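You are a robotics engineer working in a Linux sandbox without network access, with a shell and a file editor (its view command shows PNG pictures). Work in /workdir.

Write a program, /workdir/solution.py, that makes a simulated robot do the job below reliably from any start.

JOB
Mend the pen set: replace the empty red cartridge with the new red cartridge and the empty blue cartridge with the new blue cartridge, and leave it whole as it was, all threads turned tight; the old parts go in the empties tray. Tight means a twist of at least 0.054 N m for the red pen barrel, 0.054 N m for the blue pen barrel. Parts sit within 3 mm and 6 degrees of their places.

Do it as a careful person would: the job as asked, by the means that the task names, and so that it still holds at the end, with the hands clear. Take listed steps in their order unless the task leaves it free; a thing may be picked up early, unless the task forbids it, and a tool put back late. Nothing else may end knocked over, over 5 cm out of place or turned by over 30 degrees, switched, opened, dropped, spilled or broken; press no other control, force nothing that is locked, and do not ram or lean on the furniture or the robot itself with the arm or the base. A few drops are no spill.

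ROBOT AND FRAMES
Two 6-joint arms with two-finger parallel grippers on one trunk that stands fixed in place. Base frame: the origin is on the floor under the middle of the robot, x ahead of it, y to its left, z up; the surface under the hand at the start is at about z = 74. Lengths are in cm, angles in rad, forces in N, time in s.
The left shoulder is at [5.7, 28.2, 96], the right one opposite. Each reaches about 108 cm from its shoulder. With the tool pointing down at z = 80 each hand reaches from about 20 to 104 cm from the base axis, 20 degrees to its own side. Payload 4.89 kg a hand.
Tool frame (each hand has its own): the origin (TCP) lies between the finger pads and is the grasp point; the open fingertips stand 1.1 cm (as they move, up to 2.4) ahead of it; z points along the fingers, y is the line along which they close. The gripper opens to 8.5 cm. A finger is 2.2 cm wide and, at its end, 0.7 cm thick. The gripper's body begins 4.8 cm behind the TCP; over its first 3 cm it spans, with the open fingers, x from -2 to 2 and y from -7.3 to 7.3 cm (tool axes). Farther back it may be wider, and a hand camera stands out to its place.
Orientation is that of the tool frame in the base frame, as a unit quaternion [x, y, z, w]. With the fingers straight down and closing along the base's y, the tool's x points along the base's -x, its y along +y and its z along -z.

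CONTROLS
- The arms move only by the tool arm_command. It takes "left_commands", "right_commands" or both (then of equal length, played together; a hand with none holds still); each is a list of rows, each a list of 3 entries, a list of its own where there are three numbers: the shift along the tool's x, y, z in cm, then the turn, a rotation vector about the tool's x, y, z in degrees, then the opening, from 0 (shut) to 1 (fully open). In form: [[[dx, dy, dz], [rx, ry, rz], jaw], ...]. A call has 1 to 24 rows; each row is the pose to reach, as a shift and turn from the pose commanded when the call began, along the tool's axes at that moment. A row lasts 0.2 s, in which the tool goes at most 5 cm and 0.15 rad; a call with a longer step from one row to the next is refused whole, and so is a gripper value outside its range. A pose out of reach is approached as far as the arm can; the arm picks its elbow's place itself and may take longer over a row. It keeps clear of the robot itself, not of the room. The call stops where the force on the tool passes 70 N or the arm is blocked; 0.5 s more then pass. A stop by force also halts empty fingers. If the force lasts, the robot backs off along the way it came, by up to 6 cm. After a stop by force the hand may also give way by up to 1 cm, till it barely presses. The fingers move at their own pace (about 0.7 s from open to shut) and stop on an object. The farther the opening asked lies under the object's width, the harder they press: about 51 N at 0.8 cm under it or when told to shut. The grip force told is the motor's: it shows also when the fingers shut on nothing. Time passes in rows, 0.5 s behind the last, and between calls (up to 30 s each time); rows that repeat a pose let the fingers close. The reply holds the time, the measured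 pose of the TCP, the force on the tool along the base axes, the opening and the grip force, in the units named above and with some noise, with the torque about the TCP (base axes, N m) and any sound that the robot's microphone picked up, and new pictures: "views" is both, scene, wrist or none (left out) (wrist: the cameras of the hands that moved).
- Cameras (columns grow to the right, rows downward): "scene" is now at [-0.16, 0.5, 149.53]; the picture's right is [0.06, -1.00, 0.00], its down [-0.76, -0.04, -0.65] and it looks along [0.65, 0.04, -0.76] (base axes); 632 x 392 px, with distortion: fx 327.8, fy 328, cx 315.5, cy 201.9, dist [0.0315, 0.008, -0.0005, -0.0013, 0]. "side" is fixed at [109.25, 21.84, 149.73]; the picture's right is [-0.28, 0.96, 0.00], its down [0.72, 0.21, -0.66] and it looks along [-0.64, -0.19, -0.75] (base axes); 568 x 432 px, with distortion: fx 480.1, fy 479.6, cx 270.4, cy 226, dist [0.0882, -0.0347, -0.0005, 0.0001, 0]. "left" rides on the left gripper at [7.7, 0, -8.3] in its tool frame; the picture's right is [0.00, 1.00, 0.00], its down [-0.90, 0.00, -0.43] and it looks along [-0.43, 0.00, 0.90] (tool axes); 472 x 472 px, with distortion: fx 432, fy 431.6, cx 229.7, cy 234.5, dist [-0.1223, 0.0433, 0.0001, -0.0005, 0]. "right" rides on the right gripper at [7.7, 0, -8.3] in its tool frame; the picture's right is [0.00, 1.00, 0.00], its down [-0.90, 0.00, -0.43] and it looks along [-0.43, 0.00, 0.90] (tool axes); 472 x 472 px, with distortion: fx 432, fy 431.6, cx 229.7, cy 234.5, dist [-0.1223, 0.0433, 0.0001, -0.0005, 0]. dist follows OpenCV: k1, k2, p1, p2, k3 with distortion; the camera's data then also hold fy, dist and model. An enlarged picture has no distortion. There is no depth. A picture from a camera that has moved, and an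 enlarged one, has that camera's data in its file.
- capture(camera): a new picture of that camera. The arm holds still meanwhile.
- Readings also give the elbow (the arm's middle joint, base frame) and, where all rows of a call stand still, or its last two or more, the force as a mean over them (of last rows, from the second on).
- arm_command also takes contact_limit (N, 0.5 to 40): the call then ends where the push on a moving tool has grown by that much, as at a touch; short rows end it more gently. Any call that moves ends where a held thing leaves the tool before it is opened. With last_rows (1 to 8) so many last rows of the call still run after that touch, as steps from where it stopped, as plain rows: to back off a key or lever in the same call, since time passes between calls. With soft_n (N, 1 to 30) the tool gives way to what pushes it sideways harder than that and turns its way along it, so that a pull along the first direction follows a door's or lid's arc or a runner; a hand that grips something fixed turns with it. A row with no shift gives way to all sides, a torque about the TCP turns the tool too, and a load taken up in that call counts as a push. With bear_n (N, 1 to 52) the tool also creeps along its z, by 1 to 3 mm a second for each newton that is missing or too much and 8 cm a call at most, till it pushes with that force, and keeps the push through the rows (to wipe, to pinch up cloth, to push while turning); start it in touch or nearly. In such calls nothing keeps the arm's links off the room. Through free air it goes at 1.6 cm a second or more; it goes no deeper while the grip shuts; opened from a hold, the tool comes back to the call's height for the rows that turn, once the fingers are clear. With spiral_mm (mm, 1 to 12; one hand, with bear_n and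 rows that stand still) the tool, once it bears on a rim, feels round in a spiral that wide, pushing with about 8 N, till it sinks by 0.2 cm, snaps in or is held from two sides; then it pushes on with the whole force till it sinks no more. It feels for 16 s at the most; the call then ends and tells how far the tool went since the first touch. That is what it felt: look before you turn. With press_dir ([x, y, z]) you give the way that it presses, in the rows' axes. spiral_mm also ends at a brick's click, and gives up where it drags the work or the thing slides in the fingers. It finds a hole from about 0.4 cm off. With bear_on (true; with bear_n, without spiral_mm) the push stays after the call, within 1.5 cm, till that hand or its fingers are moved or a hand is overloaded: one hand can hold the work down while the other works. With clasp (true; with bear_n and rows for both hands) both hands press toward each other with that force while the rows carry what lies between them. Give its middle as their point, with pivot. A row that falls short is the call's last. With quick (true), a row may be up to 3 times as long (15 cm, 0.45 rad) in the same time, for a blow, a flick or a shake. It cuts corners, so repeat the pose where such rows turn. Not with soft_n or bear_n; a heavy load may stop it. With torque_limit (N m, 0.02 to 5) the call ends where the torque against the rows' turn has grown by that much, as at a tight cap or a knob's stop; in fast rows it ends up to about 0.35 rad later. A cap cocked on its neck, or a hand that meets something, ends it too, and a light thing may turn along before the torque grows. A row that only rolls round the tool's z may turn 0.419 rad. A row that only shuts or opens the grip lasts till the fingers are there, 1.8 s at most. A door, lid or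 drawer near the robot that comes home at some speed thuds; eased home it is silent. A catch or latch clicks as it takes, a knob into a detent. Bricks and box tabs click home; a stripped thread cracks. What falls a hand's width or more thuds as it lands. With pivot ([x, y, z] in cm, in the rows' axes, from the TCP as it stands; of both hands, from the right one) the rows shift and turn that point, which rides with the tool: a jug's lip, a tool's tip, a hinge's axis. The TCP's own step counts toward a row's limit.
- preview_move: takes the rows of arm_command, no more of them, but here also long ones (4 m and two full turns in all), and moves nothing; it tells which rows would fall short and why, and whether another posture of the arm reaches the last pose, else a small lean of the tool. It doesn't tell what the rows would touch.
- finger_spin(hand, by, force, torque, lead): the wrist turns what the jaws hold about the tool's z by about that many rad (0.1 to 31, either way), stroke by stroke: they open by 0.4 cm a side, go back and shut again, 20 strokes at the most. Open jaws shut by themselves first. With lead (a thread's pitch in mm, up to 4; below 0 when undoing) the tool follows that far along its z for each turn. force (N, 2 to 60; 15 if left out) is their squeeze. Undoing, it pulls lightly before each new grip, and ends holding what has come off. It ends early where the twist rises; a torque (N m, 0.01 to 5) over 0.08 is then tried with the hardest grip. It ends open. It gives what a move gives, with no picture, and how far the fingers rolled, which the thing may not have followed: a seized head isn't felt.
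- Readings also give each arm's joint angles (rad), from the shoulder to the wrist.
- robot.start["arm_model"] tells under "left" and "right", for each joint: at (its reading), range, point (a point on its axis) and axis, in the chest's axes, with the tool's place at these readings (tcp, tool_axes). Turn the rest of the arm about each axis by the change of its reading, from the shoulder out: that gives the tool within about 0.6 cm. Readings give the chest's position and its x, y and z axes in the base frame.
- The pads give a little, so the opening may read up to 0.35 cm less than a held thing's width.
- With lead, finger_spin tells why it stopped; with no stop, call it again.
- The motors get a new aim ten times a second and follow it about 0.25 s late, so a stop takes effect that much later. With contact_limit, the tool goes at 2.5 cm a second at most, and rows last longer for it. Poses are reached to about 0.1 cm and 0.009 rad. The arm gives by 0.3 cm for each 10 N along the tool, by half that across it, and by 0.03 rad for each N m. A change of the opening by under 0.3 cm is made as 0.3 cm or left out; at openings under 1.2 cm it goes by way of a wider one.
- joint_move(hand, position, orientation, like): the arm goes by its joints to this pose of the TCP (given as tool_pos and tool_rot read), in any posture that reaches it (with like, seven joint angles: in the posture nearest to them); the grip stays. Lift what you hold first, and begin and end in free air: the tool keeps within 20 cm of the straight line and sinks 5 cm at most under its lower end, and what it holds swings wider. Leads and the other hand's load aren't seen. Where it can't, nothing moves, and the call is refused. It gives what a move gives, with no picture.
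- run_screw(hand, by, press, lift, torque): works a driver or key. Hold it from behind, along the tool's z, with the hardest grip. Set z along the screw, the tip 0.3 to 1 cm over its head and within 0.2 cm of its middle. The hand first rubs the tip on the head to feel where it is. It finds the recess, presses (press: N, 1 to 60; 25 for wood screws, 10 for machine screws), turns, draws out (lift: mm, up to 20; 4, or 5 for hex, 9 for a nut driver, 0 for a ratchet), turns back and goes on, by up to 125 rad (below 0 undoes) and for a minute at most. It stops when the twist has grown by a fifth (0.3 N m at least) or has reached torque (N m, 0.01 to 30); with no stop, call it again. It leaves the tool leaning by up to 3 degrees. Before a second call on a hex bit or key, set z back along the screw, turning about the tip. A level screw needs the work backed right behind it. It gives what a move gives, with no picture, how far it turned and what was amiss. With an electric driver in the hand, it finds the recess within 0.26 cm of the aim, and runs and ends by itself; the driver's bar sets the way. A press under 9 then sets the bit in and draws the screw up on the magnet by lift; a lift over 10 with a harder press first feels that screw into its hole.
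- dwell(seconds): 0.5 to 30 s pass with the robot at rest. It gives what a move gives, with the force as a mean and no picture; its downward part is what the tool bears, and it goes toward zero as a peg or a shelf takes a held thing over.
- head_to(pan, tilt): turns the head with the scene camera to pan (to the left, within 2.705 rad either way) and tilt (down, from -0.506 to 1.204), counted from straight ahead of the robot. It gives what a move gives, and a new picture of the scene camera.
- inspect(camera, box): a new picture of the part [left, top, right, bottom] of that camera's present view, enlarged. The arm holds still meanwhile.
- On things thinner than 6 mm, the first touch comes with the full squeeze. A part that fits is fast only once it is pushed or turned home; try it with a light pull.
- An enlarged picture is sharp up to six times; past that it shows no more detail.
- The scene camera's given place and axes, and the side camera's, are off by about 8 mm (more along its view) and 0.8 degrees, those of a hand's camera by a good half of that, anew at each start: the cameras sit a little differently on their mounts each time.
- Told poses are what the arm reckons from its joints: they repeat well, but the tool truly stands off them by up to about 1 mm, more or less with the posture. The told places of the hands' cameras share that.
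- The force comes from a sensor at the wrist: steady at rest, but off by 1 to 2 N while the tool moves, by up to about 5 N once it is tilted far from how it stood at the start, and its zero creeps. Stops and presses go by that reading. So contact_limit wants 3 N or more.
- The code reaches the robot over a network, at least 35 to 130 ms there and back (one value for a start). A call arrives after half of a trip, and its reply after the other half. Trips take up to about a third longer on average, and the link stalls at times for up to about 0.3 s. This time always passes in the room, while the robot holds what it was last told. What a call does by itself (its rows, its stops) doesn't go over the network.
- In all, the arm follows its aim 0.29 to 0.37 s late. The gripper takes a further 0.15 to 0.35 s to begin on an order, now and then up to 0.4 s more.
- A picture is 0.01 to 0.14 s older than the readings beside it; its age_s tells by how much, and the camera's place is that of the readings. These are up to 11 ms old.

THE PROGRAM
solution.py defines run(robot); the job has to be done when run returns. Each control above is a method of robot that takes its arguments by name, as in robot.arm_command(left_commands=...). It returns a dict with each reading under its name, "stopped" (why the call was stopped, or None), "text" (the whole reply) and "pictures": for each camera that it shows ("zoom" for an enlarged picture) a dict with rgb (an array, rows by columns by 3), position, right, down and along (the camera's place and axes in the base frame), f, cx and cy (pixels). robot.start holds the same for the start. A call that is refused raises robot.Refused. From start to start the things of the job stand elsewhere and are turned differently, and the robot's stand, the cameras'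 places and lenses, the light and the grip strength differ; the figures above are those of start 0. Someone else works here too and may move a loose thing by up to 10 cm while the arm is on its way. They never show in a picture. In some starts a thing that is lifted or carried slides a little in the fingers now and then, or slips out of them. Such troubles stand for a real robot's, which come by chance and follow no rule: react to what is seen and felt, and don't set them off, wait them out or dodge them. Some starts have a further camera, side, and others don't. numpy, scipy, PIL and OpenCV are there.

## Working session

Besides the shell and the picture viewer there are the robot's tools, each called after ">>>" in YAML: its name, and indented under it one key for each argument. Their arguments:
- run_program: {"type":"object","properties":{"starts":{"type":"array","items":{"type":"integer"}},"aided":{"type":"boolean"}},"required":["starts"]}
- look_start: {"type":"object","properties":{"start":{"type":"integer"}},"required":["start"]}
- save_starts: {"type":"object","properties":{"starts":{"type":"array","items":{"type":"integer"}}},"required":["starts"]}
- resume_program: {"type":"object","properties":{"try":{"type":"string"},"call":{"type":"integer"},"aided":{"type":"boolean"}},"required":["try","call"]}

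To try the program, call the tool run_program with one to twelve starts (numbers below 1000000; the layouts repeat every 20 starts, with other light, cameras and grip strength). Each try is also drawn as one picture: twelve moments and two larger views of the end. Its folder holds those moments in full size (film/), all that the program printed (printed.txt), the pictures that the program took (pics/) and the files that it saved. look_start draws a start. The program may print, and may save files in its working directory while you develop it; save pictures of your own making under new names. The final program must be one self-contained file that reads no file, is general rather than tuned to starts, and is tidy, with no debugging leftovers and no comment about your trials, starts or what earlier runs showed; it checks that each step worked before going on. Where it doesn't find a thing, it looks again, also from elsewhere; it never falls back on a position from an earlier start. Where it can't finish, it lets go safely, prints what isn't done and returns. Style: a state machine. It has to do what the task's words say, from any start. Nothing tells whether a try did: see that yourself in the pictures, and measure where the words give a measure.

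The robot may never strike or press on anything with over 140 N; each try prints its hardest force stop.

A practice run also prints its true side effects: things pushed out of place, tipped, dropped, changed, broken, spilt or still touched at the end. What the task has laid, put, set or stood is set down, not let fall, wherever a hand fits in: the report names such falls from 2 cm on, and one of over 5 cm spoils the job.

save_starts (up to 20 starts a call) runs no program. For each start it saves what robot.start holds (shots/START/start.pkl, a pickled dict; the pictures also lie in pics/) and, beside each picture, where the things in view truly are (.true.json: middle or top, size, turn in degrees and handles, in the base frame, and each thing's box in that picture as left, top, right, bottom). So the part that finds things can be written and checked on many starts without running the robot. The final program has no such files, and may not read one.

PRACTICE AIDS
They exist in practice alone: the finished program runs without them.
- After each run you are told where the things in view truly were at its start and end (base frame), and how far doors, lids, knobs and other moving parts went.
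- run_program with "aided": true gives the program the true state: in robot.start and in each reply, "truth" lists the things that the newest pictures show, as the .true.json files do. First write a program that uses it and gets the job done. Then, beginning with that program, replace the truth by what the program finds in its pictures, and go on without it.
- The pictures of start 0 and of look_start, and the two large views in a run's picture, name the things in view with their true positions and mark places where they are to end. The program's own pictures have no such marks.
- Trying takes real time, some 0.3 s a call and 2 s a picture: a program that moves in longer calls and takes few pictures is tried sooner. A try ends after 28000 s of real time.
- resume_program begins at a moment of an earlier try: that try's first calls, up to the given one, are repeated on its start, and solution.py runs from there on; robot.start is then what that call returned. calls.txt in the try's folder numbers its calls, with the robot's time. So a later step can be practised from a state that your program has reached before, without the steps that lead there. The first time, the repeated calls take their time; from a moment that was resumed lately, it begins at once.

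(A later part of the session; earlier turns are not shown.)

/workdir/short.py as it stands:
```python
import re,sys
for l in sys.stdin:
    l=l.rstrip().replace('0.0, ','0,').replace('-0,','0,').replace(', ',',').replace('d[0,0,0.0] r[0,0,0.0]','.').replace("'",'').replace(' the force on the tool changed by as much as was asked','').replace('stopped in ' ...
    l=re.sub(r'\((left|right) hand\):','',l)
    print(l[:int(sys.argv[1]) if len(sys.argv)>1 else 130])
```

>>> run_program:
  starts: [2013,2006,2012,2016,2010,2005,2000,2018,2009,2007]
  aided: true

```text
start 2013: the program ran to its end; ended at 651 s after 431 calls; force stops 0; side effects: none; picture: runs/032_start2013/film.png
truly, at the start (base frame, cm): pen stand middle [64.1, -4.9, 77.3], turned -71.0 degrees; red nib section middle [62.7, -0.9, 79.3], turned -71.0 degrees; red cartridge middle [62.6, -32.5, 77.1], turned -88.0 degrees; red pen barrel middle [62.7, -0.9, 84.2], turned -71.0 degrees; blue nib section middle [65.4, -8.9, 79.3], turned -71.0 degrees; blue cartridge middle [66.8, -24.4, 77.1], turned -88.0 degrees; blue pen barrel middle [65.4, -8.9, 84.2], turned -71.0 degrees; empties tray top [59.0, 11.9, 75.2], turned -88.0 degrees; empties tray middle [59.0, 11.9, 76.0], turned -88.0 degrees; black cartridge middle [62.5, -28.5, 77.1], turned -88.0 degrees; cartridge holder middle [64.7, -28.4, 75.6], turned -88.0 degrees; green cartridge middle [62.4, -24.5, 77.1], turned -88.0 degrees; barrel rest middle [69.0, 12.2, 76.2], turned -88.0 degrees; teal work mat middle [63.1, -8.0, 74.4], turned -88.0 degrees; mounting board middle [65.0, -78.0, 90.1], turned -90.0 degrees
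truly, at the end (base frame, cm): pen stand middle [64.1, -4.9, 77.3], turned -71.0 degrees; red nib section middle [62.7, -0.9, 79.3], turned -71.0 degrees; red cartridge middle [62.6, -32.5, 77.1], turned -88.0 degrees; red pen barrel middle [63.8, 8.5, 75.6], turned -1.0 degrees; blue nib section middle [65.4, -8.9, 79.3], turned -71.0 degrees; blue cartridge middle [66.8, -24.4, 77.1], turned -88.0 degrees; blue pen barrel middle [65.4, -8.9, 84.2], turned -71.0 degrees; empty red cartridge middle [62.7, -0.9, 82.0], turned -71.0 degrees; empties tray top [59.0, 11.9, 75.2], turned -88.0 degrees; black cartridge middle [62.5, -28.5, 77.1], turned -88.0 degrees; green cartridge middle [62.4, -24.5, 77.1], turned -88.0 degrees; cartridge holder middle [64.7, -28.4, 75.6], turned -88.0 degrees; empties tray middle [59.0, 11.9, 76.0], turned -88.0 degrees; mounting board middle [65.0, -78.0, 90.1], turned -90.0 degrees; barrel rest middle [69.0, 12.2, 76.2], turned -88.0 degrees
PARK (red barrel): the red barrel slipped from the fingers
RECOVER (red barrel): there is no room for the hand
RECOVER (red barrel): there is no room for the hand
RECOVER (red barrel): there is no room for the hand
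RECOVER (red barrel): there is no room for the hand
RECOVER (red barrel): there is no room for the hand
RECOVER (red barrel): there is no room for the hand
RECOVER (red barrel): there is no room for the hand
RECOVER (red barrel): there is no room for the hand
RECOVER (red barrel): there is no room for the hand
RECOVER (red barrel): there is no room for the hand
Not done: the empty red cartridge is not in the tray; the new red cartridge is not fitted; the red barrel is not screwed on; the empty blue cartridge is not in the tray; the new blue cartridge is not fitted

start 2006: the program ran to its end; ended at 1101 s after 594 calls; force stops 0; side effects: none; picture: runs/032_start2006/film.png
truly, at the start (base frame, cm): pen stand middle [65.8, 4.5, 77.3], turned -110.0 degrees; red nib section middle [67.3, 8.5, 79.3], turned -110.0 degrees; red cartridge middle [66.0, -22.0, 77.1], turned -92.0 degrees; red pen barrel middle [67.3, 8.5, 84.2], turned -110.0 degrees; blue nib section middle [64.4, 0.6, 79.3], turned -110.0 degrees; blue cartridge middle [70.6, -14.2, 77.1], turned -92.0 degrees; blue pen barrel middle [64.4, 0.6, 84.2], turned -110.0 degrees; empties tray top [65.2, 22.5, 75.2], turned -92.0 degrees; empties tray middle [65.2, 22.5, 76.0], turned -92.0 degrees; barrel rest middle [75.2, 22.2, 76.2], turned -92.0 degrees; black cartridge middle [66.1, -18.0, 77.1], turned -92.0 degrees; green cartridge middle [66.2, -14.0, 77.1], turned -92.0 degrees; cartridge holder middle [68.3, -18.1, 75.6], turned -92.0 degrees; teal work mat middle [68.0, 2.4, 74.4], turned -92.0 degrees
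truly, at the end (base frame, cm): pen stand middle [66.2, 4.6, 77.3], turned -110.0 degrees; red nib section middle [67.6, 8.6, 79.3], turned -110.0 degrees; red cartridge middle [67.6, 8.6, 82.0], turned -117.0 degrees; red pen barrel middle [67.6, 8.6, 84.2], turned 105.0 degrees; blue nib section middle [64.7, 0.7, 79.3], turned -110.0 degrees; blue cartridge middle [64.7, 0.7, 82.0], turned -177.0 degrees; blue pen barrel middle [64.7, 0.7, 84.2], turned 138.0 degrees; empty blue cartridge middle [65.4, 19.1, 75.6], turned -89.0 degrees; empties tray top [65.3, 22.5, 75.2], turned -92.0 degrees; black cartridge middle [66.2, -17.7, 77.1], turned -91.0 degrees; cartridge holder middle [68.4, -17.7, 75.6], turned -91.0 degrees; green cartridge middle [66.3, -13.7, 77.1], turned -91.0 degrees; empties tray middle [65.3, 22.5, 76.0], turned -92.0 degrees; mounting board middle [70.0, -68.0, 90.1], turned -90.0 degrees; barrel rest middle [75.2, 22.3, 76.2], turned -91.0 degrees
INSERT (new red cartridge): the new red cartridge slipped from the fingers
INSERT (new blue cartridge): the new blue cartridge slipped from the fingers
Both pens are mended.

start 2012: the program ran to its end; ended at 853 s after 449 calls; force stops 0; side effects: none; picture: runs/032_start2012/film.png
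truly, at the start (base frame, cm): pen stand middle [77.6, -8.2, 77.3], turned -93.0 degrees; red nib section middle [77.8, -4.0, 79.3], turned -93.0 degrees; red cartridge middle [71.8, -30.8, 77.1], turned -89.0 degrees; red pen barrel middle [77.8, -4.0, 84.2], turned -93.0 degrees; blue nib section middle [77.4, -12.4, 79.3], turned -93.0 degrees; blue cartridge middle [76.0, -22.7, 77.1], turned -89.0 degrees; blue pen barrel middle [77.4, -12.4, 84.2], turned -93.0 degrees; empties tray top [68.4, 13.7, 75.2], turned -89.0 degrees; black cartridge middle [71.7, -26.8, 77.1], turned -89.0 degrees; green cartridge middle [71.6, -22.8, 77.1], turned -89.0 degrees; cartridge holder middle [73.9, -26.7, 75.6], turned -89.0 degrees; empties tray middle [68.4, 13.7, 76.0], turned -89.0 degrees; barrel rest middle [78.4, 13.9, 76.2], turned -89.0 degrees; teal work mat middle [72.4, -6.2, 74.4], turned -89.0 degrees
truly, at the end (base frame, cm): pen stand middle [77.9, -8.2, 77.3], turned -93.0 degrees; red nib section middle [78.1, -4.0, 79.3], turned -93.0 degrees; red cartridge middle [78.1, -4.0, 81.9], turned -88.0 degrees; red pen barrel middle [78.1, -4.0, 84.2], turned 156.0 degrees; blue nib section middle [77.7, -12.4, 79.3], turned -93.0 degrees; blue cartridge middle [77.7, -12.4, 81.9], turned -89.0 degrees; blue pen barrel middle [77.7, -12.4, 84.2], turned 150.0 degrees; empty blue cartridge middle [69.1, 15.1, 75.6], turned -89.0 degrees; empties tray top [68.5, 13.7, 75.2], turned -89.0 degrees; black cartridge middle [71.9, -26.7, 77.1], turned -88.0 degrees; green cartridge middle [71.7, -22.7, 77.1], turned -88.0 degrees; cartridge holder middle [74.1, -26.6, 75.6], turned -89.0 degrees; empties tray middle [68.5, 13.7, 76.0], turned -89.0 degrees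; barrel rest middle [78.5, 13.9, 76.2], turned -89.0 degrees; mounting board middle [75.0, -78.0, 90.1], turned -90.0 degrees
DISCARD (empty red cartridge): the empty red cartridge slipped from the fingers
INSERT (new red cartridge): the new red cartridge slipped from the fingers
Both pens are mended.

start 2016: the program ran to its end; ended at 946 s after 486 calls; force stops 0; side effects: none; picture: runs/032_start2016/film.png
truly, at the start (base frame, cm): pen stand middle [66.9, -11.4, 77.3], turned -97.0 degrees; red nib section middle [67.4, -7.3, 79.3], turned -97.0 degrees; red cartridge middle [62.4, -32.9, 77.1], turned -90.0 degrees; red pen barrel middle [67.4, -7.3, 84.2], turned -97.0 degrees; blue nib section middle [66.3, -15.6, 79.3], turned -97.0 degrees; blue cartridge middle [66.8, -24.9, 77.1], turned -90.0 degrees; blue pen barrel middle [66.3, -15.6, 84.2], turned -97.0 degrees; empties tray top [60.1, 11.6, 75.2], turned -90.0 degrees; black cartridge middle [62.4, -28.9, 77.1], turned -90.0 degrees; green cartridge middle [62.4, -24.9, 77.1], turned -90.0 degrees; cartridge holder middle [64.6, -28.9, 75.6], turned -90.0 degrees; empties tray middle [60.1, 11.6, 76.0], turned -90.0 degrees; teal work mat middle [63.6, -8.4, 74.4], turned -90.0 degrees; barrel rest middle [70.1, 11.6, 76.2], turned -90.0 degrees
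truly, at the end (base frame, cm): pen stand middle [66.9, -11.5, 77.3], turned -98.0 degrees; red nib section middle [67.5, -7.4, 79.3], turned -98.0 degrees; red cartridge middle [67.5, -7.4, 82.0], turned -13.0 degrees; red pen barrel middle [67.5, -7.4, 84.2], turned 150.0 degrees; blue nib section middle [66.4, -15.7, 79.3], turned -98.0 degrees; blue cartridge middle [66.4, -15.7, 82.0], turned -90.0 degrees; blue pen barrel middle [66.4, -15.7, 84.2], turned -1.0 degrees; empties tray top [60.2, 11.5, 75.2], turned -90.0 degrees; black cartridge middle [62.5, -29.0, 77.1], turned -90.0 degrees; green cartridge middle [62.5, -25.0, 77.1], turned -90.0 degrees; cartridge holder middle [64.7, -29.0, 75.6], turned -90.0 degrees; empties tray middle [60.2, 11.5, 76.0], turned -90.0 degrees; mounting board middle [65.0, -78.0, 90.1], turned -90.0 degrees; barrel rest middle [70.2, 11.5, 76.2], turned -90.0 degrees
INSERT (new red cartridge): the new red cartridge slipped from the fingers
PARK (blue barrel): the blue barrel slipped from the fingers
UNSCREW (blue barrel): the barrel does not turn
Both pens are mended.

start 2010: the program ran to its end; ended at 1114 s after 617 calls; force stops 0; side effects: none; picture: runs/032_start2010/film.png
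truly, at the start (base frame, cm): pen stand middle [66.2, -13.1, 77.3], turned -102.0 degrees; red nib section middle [67.1, -9.0, 79.3], turned -102.0 degrees; red cartridge middle [61.1, -38.2, 77.1], turned -91.0 degrees; red pen barrel middle [67.1, -9.0, 84.2], turned -102.0 degrees; blue nib section middle [65.3, -17.2, 79.3], turned -102.0 degrees; blue cartridge middle [65.7, -30.3, 77.1], turned -91.0 degrees; blue pen barrel middle [65.3, -17.2, 84.2], turned -102.0 degrees; empties tray top [59.8, 6.4, 75.2], turned -91.0 degrees; black cartridge middle [61.2, -34.2, 77.1], turned -91.0 degrees; green cartridge middle [61.3, -30.2, 77.1], turned -91.0 degrees; cartridge holder middle [63.4, -34.2, 75.6], turned -91.0 degrees; empties tray middle [59.8, 6.4, 76.0], turned -91.0 degrees; barrel rest middle [69.8, 6.1, 76.2], turned -91.0 degrees; teal work mat middle [62.9, -13.7, 74.4], turned -91.0 degrees
truly, at the end (base frame, cm): pen stand middle [66.4, -13.3, 77.3], turned -102.0 degrees; red nib section middle [67.3, -9.2, 79.3], turned -102.0 degrees; red cartridge middle [67.3, -9.2, 82.0], turned -69.0 degrees; red pen barrel middle [67.3, -9.2, 84.2], turned 146.0 degrees; blue nib section middle [65.5, -17.4, 79.3], turned -102.0 degrees; blue cartridge middle [65.5, -17.4, 82.0], turned -90.0 degrees; blue pen barrel middle [65.5, -17.4, 84.2], turned 35.0 degrees; empty red cartridge middle [59.2, 6.2, 75.6], turned -91.0 degrees; empty blue cartridge middle [60.4, 7.1, 75.6], turned 94.0 degrees; empties tray top [59.9, 6.3, 75.2], turned -91.0 degrees; black cartridge middle [61.5, -34.1, 77.1], turned -91.0 degrees; mounting board middle [65.0, -78.0, 90.1], turned -90.0 degrees; cartridge holder middle [63.7, -34.1, 75.6], turned -90.0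 degrees; green cartridge middle [61.6, -30.1, 77.1], turned -90.0 degrees; empties tray middle [59.9, 6.3, 76.0], turned -91.0 degrees; barrel rest middle [69.9, 6.1, 76.2], turned -91.0 degrees
INSERT (new red cartridge): the new red cartridge slipped from the fingers
INSERT (new red cartridge): the new red cartridge slipped from the fingers
PARK (blue barrel): the blue barrel slipped from the fingers
Both pens are mended.

start 2005: the program ran to its end; ended at 963 s after 532 calls; force stops 0; side effects: none; picture: runs/032_start2005/film.png
truly, at the start (base frame, cm): pen stand middle [71.9, -9.0, 77.3], turned -104.0 degrees; red nib section middle [72.9, -4.9, 79.3], turned -104.0 degrees; red cartridge middle [66.7, -32.8, 77.1], turned -91.0 degrees; red pen barrel middle [72.9, -4.9, 84.2], turned -104.0 degrees; blue nib section middle [70.9, -13.1, 79.3], turned -104.0 degrees; blue cartridge middle [71.3, -24.9, 77.1], turned -91.0 degrees; blue pen barrel middle [70.9, -13.1, 84.2], turned -104.0 degrees; empties tray top [65.3, 11.7, 75.2], turned -91.0 degrees; empties tray middle [65.3, 11.7, 76.0], turned -91.0 degrees; barrel rest middle [75.3, 11.5, 76.2], turned -91.0 degrees; green cartridge middle [66.9, -24.8, 77.1], turned -91.0 degrees; black cartridge middle [66.8, -28.8, 77.1], turned -91.0 degrees; cartridge holder middle [69.0, -28.9, 75.6], turned -91.0 degrees; teal work mat middle [68.4, -8.4, 74.4], turned -91.0 degrees
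truly, at the end (base frame, cm): pen stand middle [72.2, -9.1, 77.3], turned -104.0 degrees; red nib section middle [73.2, -5.0, 79.3], turned -104.0 degrees; red cartridge middle [73.2, -5.0, 82.0], turned -91.0 degrees; red pen barrel middle [73.2, -5.0, 84.2], turned 74.0 degrees; blue nib section middle [71.2, -13.1, 79.3], turned -104.0 degrees; blue cartridge middle [71.2, -13.1, 81.9], turned -143.0 degrees; blue pen barrel middle [71.2, -13.1, 84.2], turned 141.0 degrees; empty blue cartridge middle [65.8, 10.5, 75.6], turned -90.0 degrees; empties tray top [65.4, 11.7, 75.2], turned -91.0 degrees; black cartridge middle [67.1, -29.1, 77.1], turned -89.0 degrees; mounting board middle [70.0, -73.0, 90.1], turned -90.0 degrees; green cartridge middle [67.1, -25.0, 77.1], turned -89.0 degrees; cartridge holder middle [69.3, -29.0, 75.6], turned -89.0 degrees; empties tray middle [65.4, 11.7, 76.0], turned -91.0 degrees; barrel rest middle [75.5, 11.5, 76.2], turned -91.0 degrees
INSERT (new red cartridge): the new red cartridge slipped from the fingers
MOUNT (red barrel): the red barrel slipped from the fingers
INSERT (new blue cartridge): the new blue cartridge slipped from the fingers
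Both pens are mended.

start 2000: the program ran to its end; ended at 690 s after 410 calls; force stops 0; side effects: none; picture: runs/032_start2000/film.png
truly, at the start (base frame, cm): pen stand middle [60.7, 5.0, 77.3], turned -93.0 degrees; red nib section middle [60.9, 9.2, 79.3], turned -93.0 degrees; red cartridge middle [61.3, -17.0, 77.1], turned -91.0 degrees; red pen barrel middle [60.9, 9.2, 84.2], turned -93.0 degrees; blue cartridge middle [65.8, -9.1, 77.1], turned -91.0 degrees; blue pen barrel middle [60.5, 0.8, 84.2], turned -93.0 degrees; empties tray top [59.6, 27.5, 75.2], turned -91.0 degrees; black cartridge middle [61.4, -13.0, 77.1], turned -91.0 degrees; green cartridge middle [61.4, -9.0, 77.1], turned -91.0 degrees; cartridge holder middle [63.6, -13.0, 75.6], turned -91.0 degrees; empties tray middle [59.6, 27.5, 76.0], turned -91.0 degrees; barrel rest middle [69.6, 27.4, 76.2], turned -91.0 degrees; teal work mat middle [62.8, 7.5, 74.4], turned -91.0 degrees; tester pen leaflet middle [89.7, 8.3, 87.3], turned -89.0 degrees
truly, at the end (base frame, cm): pen stand middle [60.8, 5.0, 77.3], turned -93.0 degrees; red cartridge middle [53.6, -12.2, 75.2], turned -180.0 degrees; red pen barrel middle [69.7, 30.4, 79.2], turned 153.0 degrees; blue cartridge middle [66.0, -9.2, 77.1], turned -90.0 degrees; blue pen barrel middle [60.6, 0.8, 84.2], turned -93.0 degrees; empties tray top [59.6, 27.5, 75.2], turned -91.0 degrees; black cartridge middle [61.7, -13.3, 77.1], turned -95.0 degrees; green cartridge middle [61.6, -9.2, 77.1], turned -90.0 degrees; cartridge holder middle [63.8, -13.2, 75.6], turned -90.0 degrees; teal work mat middle [62.9, 7.5, 74.4], turned -91.0 degrees; club box leaflet middle [76.9, -17.0, 56.8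], turned -90.0 degrees; tester pen leaflet middle [89.7, 8.3, 87.3], turned -89.0 degrees; mounting board middle [65.0, -63.0, 90.1], turned -90.0 degrees; empties tray middle [59.6, 27.5, 76.0], turned -91.0 degrees; barrel rest middle [69.6, 27.4, 76.2], turned -91.0 degrees
INSERT (new red cartridge): the new red cartridge slipped from the fingers
RECOVER (new red cartridge): there is no room for the hand
RECOVER (new red cartridge): there is no room for the hand
RECOVER (new red cartridge): there is no room for the hand
RECOVER (new red cartridge): there is no room for the hand
RECOVER (new red cartridge): there is no room for the hand
RECOVER (new red cartridge): the new red cartridge is not between the fingers
RECOVER (new red cartridge): the left hand did not get where it should
RECOVER (new red cartridge): the left hand did not get where it should
RECOVER (new red cartridge): the left hand did not get where it should
Not done: the new red cartridge is not fitted; the red barrel is not screwed on; the empty blue cartridge is not in the tray; the new blue cartridge is not fitted

start 2018: the program ran to its end; ended at 1151 s after 637 calls; force stops 0; side effects: none; picture: runs/032_start2018/film.png
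truly, at the start (base frame, cm): pen stand middle [64.3, -4.8, 77.3], turned -64.0 degrees; red nib section middle [62.4, -1.1, 79.3], turned -64.0 degrees; red cartridge middle [62.3, -32.3, 77.1], turned -91.0 degrees; red pen barrel middle [62.4, -1.1, 84.2], turned -64.0 degrees; blue nib section middle [66.2, -8.6, 79.3], turned -64.0 degrees; blue cartridge middle [66.8, -24.3, 77.1], turned -91.0 degrees; blue pen barrel middle [66.2, -8.6, 84.2], turned -64.0 degrees; empties tray top [60.5, 12.2, 75.2], turned -91.0 degrees; empties tray middle [60.5, 12.2, 76.0], turned -91.0 degrees; barrel rest middle [70.5, 12.1, 76.2], turned -91.0 degrees; teal work mat middle [63.8, -7.8, 74.4], turned -91.0 degrees; black cartridge middle [62.4, -28.3, 77.1], turned -91.0 degrees; cartridge holder middle [64.6, -28.3, 75.6], turned -91.0 degrees; green cartridge middle [62.4, -24.3, 77.1], turned -91.0 degrees; mounting board middle [65.0, -78.0, 90.1], turned -90.0 degrees
truly, at the end (base frame, cm): pen stand middle [64.5, -4.9, 77.3], turned -63.0 degrees; red nib section middle [62.6, -1.2, 79.3], turned -63.0 degrees; red cartridge middle [62.6, -1.2, 82.0], turned -86.0 degrees; red pen barrel middle [62.6, -1.2, 84.2], turned -67.0 degrees; blue nib section middle [66.4, -8.7, 79.3], turned -63.0 degrees; blue cartridge middle [66.4, -8.7, 82.0], turned -170.0 degrees; blue pen barrel middle [66.4, -8.7, 84.2], turned 172.0 degrees; empty red cartridge middle [59.0, 12.2, 75.6], turned -2.0 degrees; empty blue cartridge middle [60.8, 11.5, 75.9], turned -85.0 degrees; empties tray top [60.6, 12.2, 75.2], turned -91.0 degrees; black cartridge middle [62.4, -28.2, 77.1], turned -90.0 degrees; green cartridge middle [62.4, -24.2, 77.1], turned -90.0 degrees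; cartridge holder middle [64.6, -28.2, 75.6], turned -90.0 degrees; empties tray middle [60.6, 12.2, 76.0], turned -91.0 degrees; mounting board middle [65.0, -78.0, 90.1], turned -90.0 degrees; barrel rest middle [70.7, 12.1, 76.2], turned -91.0 degrees
PARK (red barrel): the red barrel slipped from the fingers
PULL (empty red cartridge): the empty red cartridge slipped from the fingers
INSERT (new blue cartridge): the new blue cartridge slipped from the fingers
Both pens are mended.

start 2009: the program ran to its end; ended at 873 s after 468 calls; force stops 0; side effects: none; picture: runs/032_start2009/film.png
truly, at the start (base frame, cm): pen stand middle [70.4, -3.1, 77.3], turned -144.0 degrees; red nib section middle [73.8, -0.6, 79.3], turned -144.0 degrees; red cartridge middle [70.6, -24.5, 77.1], turned -92.0 degrees; red pen barrel middle [73.8, -0.6, 84.2], turned -144.0 degrees; blue nib section middle [67.0, -5.5, 79.3], turned -144.0 degrees; blue cartridge middle [75.2, -16.6, 77.1], turned -92.0 degrees; blue pen barrel middle [67.0, -5.5, 84.2], turned -144.0 degrees; empties tray top [69.4, 20.1, 75.2], turned -92.0 degrees; mounting board middle [75.0, -68.0, 90.1], turned -90.0 degrees; empties tray middle [69.4, 20.1, 76.0], turned -92.0 degrees; black cartridge middle [70.7, -20.5, 77.1], turned -92.0 degrees; cartridge holder middle [72.9, -20.5, 75.6], turned -92.0 degrees; barrel rest middle [79.4, 19.8, 76.2], turned -92.0 degrees; green cartridge middle [70.8, -16.5, 77.1], turned -92.0 degrees; glue tin middle [95.0, -68.0, 90.9], turned -180.0 degrees; teal work mat middle [72.4, 0.0, 74.4], turned -92.0 degrees
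truly, at the end (base frame, cm): pen stand middle [70.5, -3.0, 77.3], turned -143.0 degrees; red nib section middle [73.9, -0.5, 79.3], turned -143.0 degrees; red cartridge middle [73.9, -0.5, 82.0], turned -92.0 degrees; red pen barrel middle [73.9, -0.5, 84.2], turned 106.0 degrees; blue nib section middle [67.1, -5.5, 79.3], turned -143.0 degrees; blue cartridge middle [67.1, -5.5, 82.0], turned 127.0 degrees; blue pen barrel middle [67.1, -5.5, 84.2], turned 98.0 degrees; empties tray top [69.5, 20.1, 75.2], turned -91.0 degrees; black cartridge middle [70.6, -20.5, 77.1], turned -92.0 degrees; cartridge holder middle [72.8, -20.6, 75.6], turned -92.0 degrees; green cartridge middle [70.8, -16.6, 77.1], turned -92.0 degrees; empties tray middle [69.5, 20.1, 76.0], turned -91.0 degrees; mounting board middle [75.0, -68.0, 90.1], turned -90.0 degrees; barrel rest middle [79.5, 19.7, 76.2], turned -92.0 degrees
INSERT (new blue cartridge): the new blue cartridge slipped from the fingers
MOUNT (blue barrel): the blue barrel slipped from the fingers
Both pens are mended.

start 2007: the program ran to its end; ended at 922 s after 500 calls; force stops 0; side effects: none; picture: runs/032_start2007/film.png
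truly, at the start (base frame, cm): pen stand middle [71.9, 0.6, 77.3], turned -92.0 degrees; red nib section middle [72.0, 4.8, 79.3], turned -92.0 degrees; red cartridge middle [66.9, -21.1, 77.1], turned -89.0 degrees; red pen barrel middle [72.0, 4.8, 84.2], turned -92.0 degrees; blue nib section middle [71.7, -3.6, 79.3], turned -92.0 degrees; blue cartridge middle [71.2, -13.0, 77.1], turned -89.0 degrees; blue pen barrel middle [71.7, -3.6, 84.2], turned -92.0 degrees; empties tray top [63.9, 23.4, 75.2], turned -89.0 degrees; empties tray middle [63.9, 23.4, 76.0], turned -89.0 degrees; barrel rest middle [73.9, 23.5, 76.2], turned -89.0 degrees; teal work mat middle [67.7, 3.4, 74.4], turned -89.0 degrees; black cartridge middle [66.8, -17.1, 77.1], turned -89.0 degrees; tester pen leaflet middle [93.8, 3.4, 87.3], turned -89.0 degrees; green cartridge middle [66.8, -13.1, 77.1], turned -89.0 degrees; cartridge holder middle [69.0, -17.0, 75.6], turned -89.0 degrees
truly, at the end (base frame, cm): pen stand middle [72.1, 0.5, 77.3], turned -93.0 degrees; red nib section middle [72.3, 4.7, 79.3], turned -93.0 degrees; red cartridge middle [72.3, 4.7, 81.9], turned 169.0 degrees; red pen barrel middle [72.3, 4.7, 84.2], turned 148.0 degrees; blue nib section middle [72.0, -3.7, 79.3], turned -93.0 degrees; blue cartridge middle [72.0, -3.7, 82.0], turned -92.0 degrees; blue pen barrel middle [72.0, -3.7, 84.2], turned 154.0 degrees; empty red cartridge middle [64.2, 23.5, 75.6], turned -89.0 degrees; empty blue cartridge middle [64.5, 27.7, 75.6], turned -89.0 degrees; empties tray top [64.0, 23.4, 75.2], turned -89.0 degrees; black cartridge middle [67.1, -17.1, 77.1], turned -90.0 degrees; green cartridge middle [67.1, -13.1, 77.1], turned -90.0 degrees; cartridge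 holder middle [69.4, -17.0, 75.6], turned -90.0 degrees; mounting board middle [70.0, -63.0, 90.1], turned -90.0 degrees; empties tray middle [64.0, 23.4, 76.0], turned -89.0 degrees; barrel rest middle [74.0, 23.5, 76.2], turned -89.0 degrees
DISCARD (empty red cartridge): the empty red cartridge slipped from the fingers
INSERT (new red cartridge): the new red cartridge slipped from the fingers
Both pens are mended.
```

```bash
cd /workdir; grep -E '==|!!|FIND|CHOICE|DROP' runs/032_start2013/log.txt | python3 short.py 170 | sed -n 4,20p; echo; grep -E '==|!!|FIND|CHOICE|DROP' runs/032_start2000/log.txt | python3 short.py 170 | sed -n 10,70p
```

```text
== UNSCREW red barrel (call 19,t 40,real 33)
== PARK red barrel (call 48,t 106,real 126)
!! Setback the red barrel slipped from the fingers
== RECOVER red barrel (call 50,t 109,real 131)
   FIND red barrel reach 15.0 fit 1.65 mid [63.8   8.48 75.58] slope 90 way -88 (1s) TRUE ([63.8,8.5,75.6],93,68)
   FIND red barrel reach 5.0 fit 1.61 mid [63.79  8.51 75.58] slope 90 way -88 (1s) TRUE ([63.8,8.5,75.6],93,89)
!! Setback there is no room for the hand
== RECOVER red barrel (call 90,t 162,real 191)
   FIND red barrel reach 15.0 fit 1.55 mid [63.79  8.51 75.58] slope 90 way -89 (1s) TRUE ([63.8,8.5,75.6],93,106)
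   FIND red barrel reach 5.0 fit 1.54 mid [63.81  8.63 75.58] slope 90 way 91 (1s) TRUE ([63.8,8.5,75.6],93,127)
!! Setback there is no room for the hand
== RECOVER red barrel (call 128,t 216,real 242)
   FIND red barrel reach 15.0 fit 1.54 mid [63.81  8.49 75.58] slope 90 way -89 (1s) TRUE ([63.8,8.5,75.6],93,144)
   FIND red barrel reach 5.0 fit 1.60 mid [63.76  8.54 75.58] slope 90 way -88 (1s) TRUE ([63.8,8.5,75.6],93,165)
!! Setback there is no room for the hand
== RECOVER red barrel (call 166,t 270,real 287)
   FIND red barrel reach 15.0 fit 1.52 mid [63.84  8.5  75.58] slope 90 way -89 (1s) TRUE ([63.8,8.5,75.6],93,182)

== TAKE new red cartridge (call 91,t 194,real 275)
== INSERT new red cartridge (call 102,t 215,real 294)
   DROP new red cartridge at row 0
!! Setback the new red cartridge slipped from the fingers
== RECOVER new red cartridge (call 105,t 219,real 298)
   FIND new red cartridge reach 15.0 fit 1.88 mid [57.71 -6.02 75.16] slope 90 way 123 (1s) TRUE ([57.8,-6.0,75.2],90,122)
   FIND new red cartridge reach 5.0 fit 1.92 mid [57.72 -6.03 75.16] slope 90 way 124 (1s) TRUE ([57.8,-6.0,75.2],90,141)
!! Setback there is no room for the hand
== RECOVER new red cartridge (call 142,t 274,real 347)
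   FIND new red cartridge reach 15.0 fit 1.87 mid [57.72 -6.03 75.16] slope 90 way 123 (1s) TRUE ([57.8,-6.0,75.2],90,156)
   FIND new red cartridge reach 5.0 fit 1.89 mid [57.72 -6.02 75.16] slope 90 way 124 (1s) TRUE ([57.8,-6.0,75.2],90,175)
!! Setback there is no room for the hand
== RECOVER new red cartridge (call 176,t 324,real 391)
   FIND new red cartridge reach 15.0 fit 1.84 mid [57.71 -6.03 75.16] slope 90 way 123 (1s) TRUE ([57.8,-6.0,75.2],90,190)
   FIND new red cartridge reach 5.0 fit 1.92 mid [57.74 -6.02 75.16] slope 90 way 124 (1s) TRUE ([57.8,-6.0,75.2],90,209)
!! Setback there is no room for the hand
== RECOVER new red cartridge (call 210,t 375,real 440)
   FIND new red cartridge reach 15.0 fit 1.87 mid [57.71 -6.03 75.16] slope 90 way 123 (2s) TRUE ([57.8,-6.0,75.2],90,224)
   FIND new red cartridge reach 5.0 fit 1.91 mid [57.72 -6.03 75.16] slope 90 way 124 (1s) TRUE ([57.8,-6.0,75.2],90,243)
!! Setback there is no room for the hand
== RECOVER new red cartridge (call 244,t 426,real 496)
   FIND new red cartridge reach 15.0 fit 1.86 mid [57.72 -6.02 75.16] slope 90 way 123 (1s) TRUE ([57.8,-6.0,75.2],90,258)
   FIND new red cartridge reach 5.0 fit 1.90 mid [57.71 -6.   75.16] slope 90 way 124 (1s) TRUE ([57.8,-6.0,75.2],90,277)
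!! Setback there is no room for the hand
== RECOVER new red cartridge (call 278,t 478,real 549)
   FIND new red cartridge reach 15.0 fit 1.86 mid [57.72 -6.05 75.16] slope 90 way 123 (1s) TRUE ([57.8,-6.0,75.2],90,292)
   FIND new red cartridge reach 5.0 fit 1.93 mid [57.73 -6.04 75.16] slope 90 way 124 (1s) TRUE ([57.8,-6.0,75.2],90,311)
   CHOICE 106/310 open 1.7 at [58.5 -7.2 77.5] yaw 2.17 lean [ 0.28 -0.41]
!! Setback the new red cartridge is not between the fingers
== RECOVER new red cartridge (call 319,t 542,real 619)
   FIND new red cartridge reach 15.0 fit 1.86 mid [58.01 -5.84 75.16] slope 90 way 123 (1s) TRUE ([58.1,-5.9,75.2],90,335)
   FIND new red cartridge reach 5.0 fit 1.90 mid [58.   -5.83 75.16] slope 90 way 124 (1s) TRUE ([58.1,-5.9,75.2],90,354)
   CHOICE 34/310 open 1.7 at [58.4 -6.5 77.3] yaw 2.17 lean [-0.  0.]
== SET_DOWN new red cartridge (call 362,t 609,real 688)
   CHOICE 5/180 open 1.7 at [ 53.6 -11.4  77.4] yaw -1.57 lean [ 0. -0.]
== RECOVER new red cartridge (call 369,t 628,real 709)
   FIND new red cartridge reach 15.0 fit 1.92 mid [ 53.49 -12.16  75.16] slope 90 way -90 (1s) TRUE ([53.6,-12.2,75.2],90,380)
   FIND new red cartridge reach 5.0 fit 1.95 mid [ 53.49 -12.16  75.16] slope 90 way -89 (1s) TRUE ([53.6,-12.2,75.2],90,396)
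   CHOICE 16/310 open 1.7 at [ 53.5 -12.4  77.4] yaw -1.56 lean [ 0.01 -0.8 ]
!! Setback the left hand did not get where it should
== RECOVER new red cartridge (call 401,t 681,real 761)
!! Setback the left hand did not get where it should
== RECOVER new red cartridge (call 405,t 685,real 765)
!! Setback the left hand did not get where it should
== END call 410 t 690 real 769
```

```bash
cd /workdir; awk '/== PARK blue/,/== PULL empty blue/' runs/032_start2016/log.txt | grep -vE 'capture|inspect' | python3 short.py 190 | head -90
```

```text
== PARK blue barrel (call 281,t 552,real 710)
   DROP blue barrel at row 1
  #282 t554 L n4 d[0,0,-5.7] r[0,0,0.0]  -> [66.38,-15.59,94.77] F[-0.08,0.1,0.09] Tz-0.03 w2.52/0
  #283 t555 L n2 d[0,0,0] r[0,0,0]  -> [66.38,-15.59,94.77] F[0.03,-0.1,-0.35] Tz-0.03 w0.0/36
!! Setback the blue barrel slipped from the fingers
== RECOVER blue barrel (call 283,t 555,real 713)
  #284 t557 L n2 .  -> [66.38,-15.59,94.77] F[0.06,-0.1,-0.36] Tz-0.03 w8.53/0
  #285 t559 L n2 d[-0.56,4.14,1.98] r[0,0,0.0]  -> [66.97,-11.52,92.71] F[0,0,-0.4] Tz-0.02 w8.53/0
   LOC pen stand err [0.01 0.09] yaw 0.2
  #287 t564 L n18 d[-1.01,-1.58,0.0] r[0,0,120.0]  -> [67.98,-13.13,92.76] F[-0.2,0.7,0.1] Tz-0.02 w8.53/0
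  #289 t567 L n12 d[-2.49,-2.96,-0.0] r[0,0,-80.0]  -> [64.08,-13.73,92.71] F[0.6,0,-0.4] Tz-0.01 w8.53/0
  #291 t570 L n10 d[4.07,0.25,1.57] r[11.0,-24.0,-39.0]  -> [61.16,-10.95,91.2] F[0.8,-1.5,-0.6] Tz0.02 w8.53/0
  #293 t573 L n10 d[-2.96,-6.68,1.52] r[-24.0,12.0,-39.0]  -> [64.03,-17.57,92.73] F[0.5,0.1,0.1] Tz-0.01 w8.53/0
  #295 t576 L n12 d[-2.49,-2.96,-0.0] r[0,0,-80.0]  -> [67.93,-18.25,92.73] F[-0.4,0.2,-0.6] Tz0.0 w8.53/0
   FIND blue barrel reach 15.0 fit 1.53 mid [ 66.44 -15.57  84.55] slope 0 way 107 (1s) TRUE ([66.4,-15.6,84.5],0,296)
  #297 t582 L n18 d[-6.37,-2.55,0.0] r[0,0,120.0]  -> [66.89,-11.47,92.73] F[0.3,-0.3,-0.3] Tz-0.02 w8.53/0
   LOC pen stand err [0.02 0.11] yaw 0.1
  #299 t586 L n18 d[-1.05,-1.57,0.0] r[0,0,120.0]  -> [67.99,-13.12,92.77] F[-0.1,0.7,-0.3] Tz0.0 w8.53/0
  #302 t590 L n12 d[-2.49,-2.96,0.0] r[0,0,-80.0]  -> [64.16,-13.69,92.71] F[0.1,0,0.2] Tz-0.01 w8.53/0
  #305 t593 L n10 d[4.07,0.24,1.57] r[11.0,-24.0,-39.0]  -> [61.26,-10.88,91.23] F[1.1,-1.2,-0.4] Tz-0.05 w8.53/0
  #308 t596 L n10 d[-2.96,-6.68,1.52] r[-24.0,12.0,-39.0]  -> [64.09,-17.57,92.75] F[0.4,0.1,0.2] Tz0.01 w8.53/0
  #311 t600 L n12 d[-2.49,-2.96,-0.0] r[0,0,-80.0]  -> [67.95,-18.21,92.74] F[-0.4,-0.2,0.1] Tz-0.01 w8.53/0
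   FIND blue barrel reach 5.0 fit 1.55 mid [ 66.45 -15.57  84.56] slope 0 way 118 (1s) TRUE ([66.4,-15.6,84.5],0,313)
  #314 t602 R n1 d[-0.01,0.29,0.0] r[0,0,0.0]  -> [51.79,-44.18,105.78] F[1.0,0,0.2] Tz-0.01 w2.84/0
== UNSCREW blue barrel (call 314,t 602,real 753)
  #315 t606 L n18 d[-3.02,0.01,-0.0] r[0,0,120.0]  -> [66.41,-15.65,92.79] F[0.3,-0.3,-0.3] Tz-0.01 w8.53/0
   LOC pen stand err [0.03 0.12] yaw 0.1
  #317 t608 L n2 .  -> [66.45,-15.63,92.75] F[0.15,-0.33,-0.61] Tz-0.02 w2.81/0
  #318 t609 L n1 d[0,0.01,1.65] r[0,0,0.0]  -> [66.45,-15.65,91.11] F[0.2,0.2,0.0] Tz0.01 w2.81/0
  #319 t612 L n12 d[0,0,5.85] r[0,0,0.0] {contact_limit: 4.0} -> [66.45,-15.65,85.23] F[0.3,0,-0.1] Tz0.0 w2.81/0
  #320 t615 L n9 d[0,0,0.0] r[0,0,200.0]  -> [66.45,-15.64,85.2] F[0.4,0.7,-0.5] Tz-0.01 w2.81/0
  #321 t617 L n2 .  -> [66.46,-15.62,85.2] F[0.36,1.28,-0.36] Tz0.0 w1.51/47
  #322 t618 L n15 d[0,0,-0.09] r[0,0,-332.0] {torque_limit: 0.35} -> [66.45,-15.6,85.19] F[0.9,0.6,-0.2] Tz0.0 w1.57/46  STOP row 3  the torque grew by the amount asked; the commanded pose i
  #323 t620 L n2 .  -> [66.45,-15.6,85.19] F[0.6,0.49,0.01] Tz-0.01 w2.84/0
!! Setback the barrel does not turn
== UNSCREW blue barrel (call 323,t 620,real 769)
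  #324 t621 L n2 d[-0.01,-0.01,-6.25] r[0,0,0.0]  -> [66.41,-15.6,91.45] F[0.3,0,-0.7] Tz0.0 w2.84/0
  #325 t626 L n24 d[-0.03,-0.04,-1.21] r[0,0,-161.0]  -> [66.44,-15.57,92.65] F[0.5,-0.1,-0.3] Tz0.0 w2.84/0
  #326 t628 L n3 d[0,0,-0.15] r[0,0,-20.0]  -> [66.4,-15.54,92.86] F[0.4,-0.1,-0.5] Tz-0.02 w2.84/0
   LOC pen stand err [0.03 0.1 ] yaw 0.1
  #328 t629 L n1 d[0,-0.02,1.65] r[0,0,0.0]  -> [66.44,-15.57,91.22] F[0.5,0.1,-0.1] Tz0.01 w2.84/0
  #329 t632 L n12 d[0,0,5.85] r[0,0,0.0] {contact_limit: 4.0} -> [66.43,-15.6,85.33] F[0.7,-0.4,0.0] Tz0.0 w2.84/0
  #330 t635 L n9 d[0,0,0.0] r[0,0,200.0]  -> [66.47,-15.62,85.33] F[0.2,0.2,0.2] Tz0.0 w2.84/0
  #331 t636 L n2 .  -> [66.47,-15.63,85.35] F[0.16,0.01,0.22] Tz-0.01 w1.51/47
  #332 t640 L n15 d[0,0,-0.09] r[0,0,-332.0] {torque_limit: 0.35} -> [66.43,-15.59,85.4] F[0.2,0.3,-0.3] Tz0.02 w1.51/47
  #333 t642 L n2 .  -> [66.42,-15.6,85.41] F[0.23,0.26,-0.31] Tz0.02 w2.87/0
  #334 t645 L n15 d[0,0,0.0] r[0,0,333.0]  -> [66.43,-15.65,85.45] F[0.4,-0.2,-0.9] Tz0.01 w2.93/0
  #335 t647 L n2 .  -> [66.42,-15.57,85.46] F[0.47,0.27,-0.23] Tz-0.01 w1.51/47
  #336 t651 L n15 d[0,0,-0.09] r[0,0,-332.0] {torque_limit: 0.35} -> [66.42,-15.61,85.48] F[-0.1,-0.3,-0.2] Tz0.01 w1.51/47
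  #337 t652 L n2 .  -> [66.41,-15.61,85.48] F[-0.05,-0.4,-0.18] Tz0.0 w2.87/0
  #338 t656 L n15 d[0,0,0.0] r[0,0,332.0]  -> [66.46,-15.64,85.49] F[1.0,0.3,-0.2] Tz-0.01 w2.87/0
  #339 t658 L n2 .  -> [66.46,-15.63,85.48] F[0.53,0.16,-0.31] Tz-0.02 w1.51/47
  #340 t662 L n15 d[0,0,-0.09] r[0,0,-332.0] {torque_limit: 0.35} -> [66.41,-15.62,85.57] F[0.6,-0.1,0.1] Tz-0.01 w1.51/47
  #341 t663 L n2 .  -> [66.41,-15.62,85.57] F[0.27,-0.07,0.0] Tz-0.01 w2.81/0
  #342 t667 L n15 d[0,0,0.0] r[0,0,332.0]  -> [66.42,-15.64,85.6] F[0.3,0,-0.1] Tz0.0 w2.81/0
  #343 t669 L n2 .  -> [66.43,-15.64,85.62] F[0.27,0.15,0.14] Tz0.01 w1.57/46
  #344 t672 L n15 d[0,0,-0.09] r[0,0,-332.0] {torque_limit: 0.35} -> [66.42,-15.61,85.66] F[0.4,-0.1,0.2] Tz-0.01 w1.57/46
  #345 t674 L n2 .  -> [66.42,-15.61,85.66] F[0.48,-0.08,0.05] Tz-0.01 w2.84/0
  #346 t676 L n6 d[0,0,0.0] r[0,0,132.0]  -> [66.41,-15.63,85.66] F[0.4,0.4,-0.1] Tz-0.01 w2.84/0
  #347 t677 L n1 d[0,0,0.37] r[0,0,0.0]  -> [66.4,-15.61,85.27] F[0.3,-0.6,-0.1] Tz0.01 w2.84/0
  #348 t678 L n2 .  -> [66.4,-15.61,85.27] F[0.58,-0.63,0.01] Tz0.02 w1.48/47
  #349 t680 L n3 .  -> [66.4,-15.61,85.27] F[0.6,-0.64,0.01] Tz0.02 w1.48/47
  #350 t681 L n3 d[0,0,-0.3] r[0,0,0.0]  -> [66.38,-15.61,85.56] F[0.6,-0.2,-0.7] Tz0.01 w1.48/46
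  #351 t682 L n3 .  -> [66.38,-15.61,85.55] F[0.56,-0.2,-0.7] Tz0.01 w1.48/47
  #352 t684 L n4 d[0,0,-3.5] r[0,0,0.0]  -> [66.38,-15.62,89.14] F[0.5,0.2,-0.2] Tz-0.03 w1.48/47
== PARK blue barrel (call 352,t 684,real 852)
  #353 t685 L n2 d[0,0,-5.7] r[0,0,0.0]  -> [66.39,-15.62,94.77] F[0.7,0.2,-1.0] Tz-0.02 w1.48/47
  #354 t688 L n8 d[-3.76,30.16,0.0] r[0,0,0.0]  -> [70.3,14.59,94.76] F[0.9,-0.4,-0.3] Tz-0.01 w1.48/47
  #355 t689 L n3 d[0,0,10.0] r[0,0,0.0]  -> [70.31,14.57,84.74] F[0.4,-0.3,-0.3] Tz0.0 w1.48/47
   LOC barrel rest err [0.06 0.02] yaw 0.5
  #357 t690 L n1 d[-0.05,0.03,0.0] r[0,0,0.0]  -> [70.32,14.57,84.76] F[0.7,-0.5,-0.2] Tz0.0 w1.48/46
  #358 t692 L n4 d[0,0,1.9] r[0,0,0.0] {contact_limit: 4.0} -> [70.33,14.56,82.88] F[0.2,-0.2,0.0] Tz0.01 w1.48/47
  #359 t696 L n18 d[0,0,3.5] r[0,0,0.0] {contact_limit: 4.0} -> [70.37,14.56,79.96] F[0.7,0.1,1.1] Tz-0.02 w1.48/47  STOP row 17 ; the commanded pose now l
  #360 t697 L n2 .  -> [70.37,14.56,79.97] F[0.59,0.01,0.38] Tz-0.01 w2.87/0
== PULL empty blue cartridge (call 360,t 697,real 870)
```

```bash
cd /workdir; tail -24 runs/032_start2000/log.txt | cut -c1-330; echo; sed -n '/CHOICE 106/,/RECOVER/p' runs/032_start2000/log.txt | python3 short.py 200; tail -12 runs/032_start2000/calls.txt | cut -c1-300
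```

```text
  #395 capture {'camera': 'left'}
  #396 inspect {'camera': 'left', 'box': [180, 159, 277, 256]}
   FIND new red cartridge reach 5.0 fit 1.95 mid [ 53.49 -12.16  75.16] slope 90 way -89 (1s) TRUE ([53.6, -12.2, 75.2], 90, 396)
  #397 t669 R n1 d[0.03, -0.15, 0.0] r[0.0, -0.0, 0.0]  -> [50.77, -28.41, 105.86] F[-0.1, -0.8, -0.4] Tz-0.01 w0.0/43   
   CHOICE 16/310 open 1.7 at [ 53.5 -12.4  77.4] yaw -1.56 lean [ 0.01 -0.8 ]
  #398 t671 L n2 d[0.0, 0.0, 0.0] r[0.0, 0.0, 0.0]  -> [55.02, -14.75, 92.79] F[-1.2, -0.26, 0.61] Tz0.03 w1.77/0   
  #399 t674 L n24 d[-1.78, 0.07, 8.26] r[-22.0, -29.0, 129.0]  -> [54.56, -14.15, 89.35] F[0.3, -0.4, 0.8] Tz0.02 w1.77/0   
  #400 t678 L n14 d[0.19, -1.64, 4.64] r[-11.0, 14.0, 77.0]  -> [56.01, -14.05, 84.56] F[0.1, -0.4, 1.5] Tz0.02 w1.77/0   
  #401 t681 L n17 d[0.98, 0.05, 5.62] r[-33.0, 14.0, 69.0]  -> [54.39, -12.92, 81.37] F[0.5, -0.2, 1.6] Tz0.05 w1.77/0   
!! Setback the left hand did not get where it should
== RECOVER new red cartridge (call 401, t 681, real 761)
  #402 t682 L n8 d[6.4, 2.05, -9.25] r[0.0, 0.0, 0.0]  -> [54.39, -12.92, 81.37] F[0.7, -0.8, 1.4] Tz0.05 w1.77/0   
  #403 t684 L n2 d[0.0, 0.0, 0.0] r[0.0, 0.0, 0.0]  -> [54.39, -12.92, 81.37] F[0.6, -0.53, 1.49] Tz0.05 w8.51/0   
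  #404 t684 L n3 d[6.4, 2.05, -9.25] r[-0.0, 0.0, 0.0]  -> [54.39, -12.92, 81.37] F[0.4, -0.4, 1.2] Tz0.03 w8.51/0   
  #405 t685 L n3 d[6.4, 2.05, -9.25] r[-0.0, 0.0, 0.0]  -> [54.39, -12.92, 81.37] F[0.5, -0.3, 1.3] Tz0.05 w8.51/0   
!! Setback the left hand did not get where it should
== RECOVER new red cartridge (call 405, t 685, real 765)
  #406 t686 L n8 d[6.4, 2.05, -9.25] r[0.0, 0.0, 0.0]  -> [54.39, -12.92, 81.37] F[0.5, -0.5, 1.5] Tz0.04 w8.51/0   
  #407 t687 L n3 d[6.4, 2.05, -9.25] r[-0.0, 0.0, 0.0]  -> [54.39, -12.92, 81.37] F[0.5, -0.5, 1.6] Tz0.04 w8.51/0   
  #408 t688 L n3 d[6.4, 2.05, -9.25] r[-0.0, 0.0, 0.0]  -> [54.39, -12.92, 81.37] F[0.7, -0.4, 1.6] Tz0.07 w8.51/0   
!! Setback the left hand did not get where it should
  #409 t689 L n1 d[1.68, 0.54, -2.43] r[0.0, 0.0, 0.0]  -> [54.39, -12.92, 81.37] F[0.6, -0.6, 1.4] Tz0.05 w8.51/0   
  #410 t690 L n1 d[1.68, 0.54, -2.43] r[0.0, 0.0, 0.0]  -> [54.39, -12.92, 81.37] F[0.6, -0.5, 1.5] Tz0.05 w8.51/0   
== END call 410 t 690 real 769

   CHOICE 106/310 open 1.7 at [58.5 -7.2 77.5] yaw 2.17 lean [ 0.28 -0.41]
  #313 t532 L n2 .  -> [59.25,-8.62,92.69] F[-0.83,0.07,0.18] Tz0.01 w1.77/0
  #314 t534 L n5 d[-1.6,-0.11,12.67] r[-1.0,-29.0,-4.0]  -> [58.55,-7.2,80.03] F[-0.1,-0.9,1.4] Tz-0.03 w1.77/0
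  #315 t535 L n1 d[0.12,0,0.22] r[0,0,0.0]  -> [58.57,-7.2,79.77] F[0.2,-0.6,1.7] Tz0.0 w1.77/0
  #316 t537 L n9 d[1.28,0,2.34] r[0,0,0.0] {contact_limit: 4.0} -> [58.54,-7.18,77.74] F[0.6,-0.3,1.1] Tz0.05 w1.77/0  STOP row 9 ; the commanded pose now li
  #317 t538 L n1 d[-0.06,0,-0.11] r[0,0,0.0]  -> [58.55,-7.2,77.87] F[0.7,-0.6,1.3] Tz0.03 w1.77/0
  #318 t540 L n2 .  -> [58.61,-7.26,78.06] F[0.53,-0.48,3.97] Tz-0.02 w0.0/42
  #319 t542 L n2 .  -> [58.61,-7.26,78.07] F[0.31,-0.55,1.08] Tz0.0 w1.67/0
!! Setback the new red cartridge is not between the fingers
== RECOVER new red cartridge (call 319,t 542,real 619)
399 673.9 s arm_command
400 677.5 s arm_command
401 680.6 s arm_command
402 681.5 s arm_command
403 683.5 s arm_command
404 684.4 s arm_command
405 685.4 s arm_command
406 686.3 s arm_command
407 687.2 s arm_command
408 688.2 s arm_command
409 689.1 s arm_command
410 690.1 s arm_command
```

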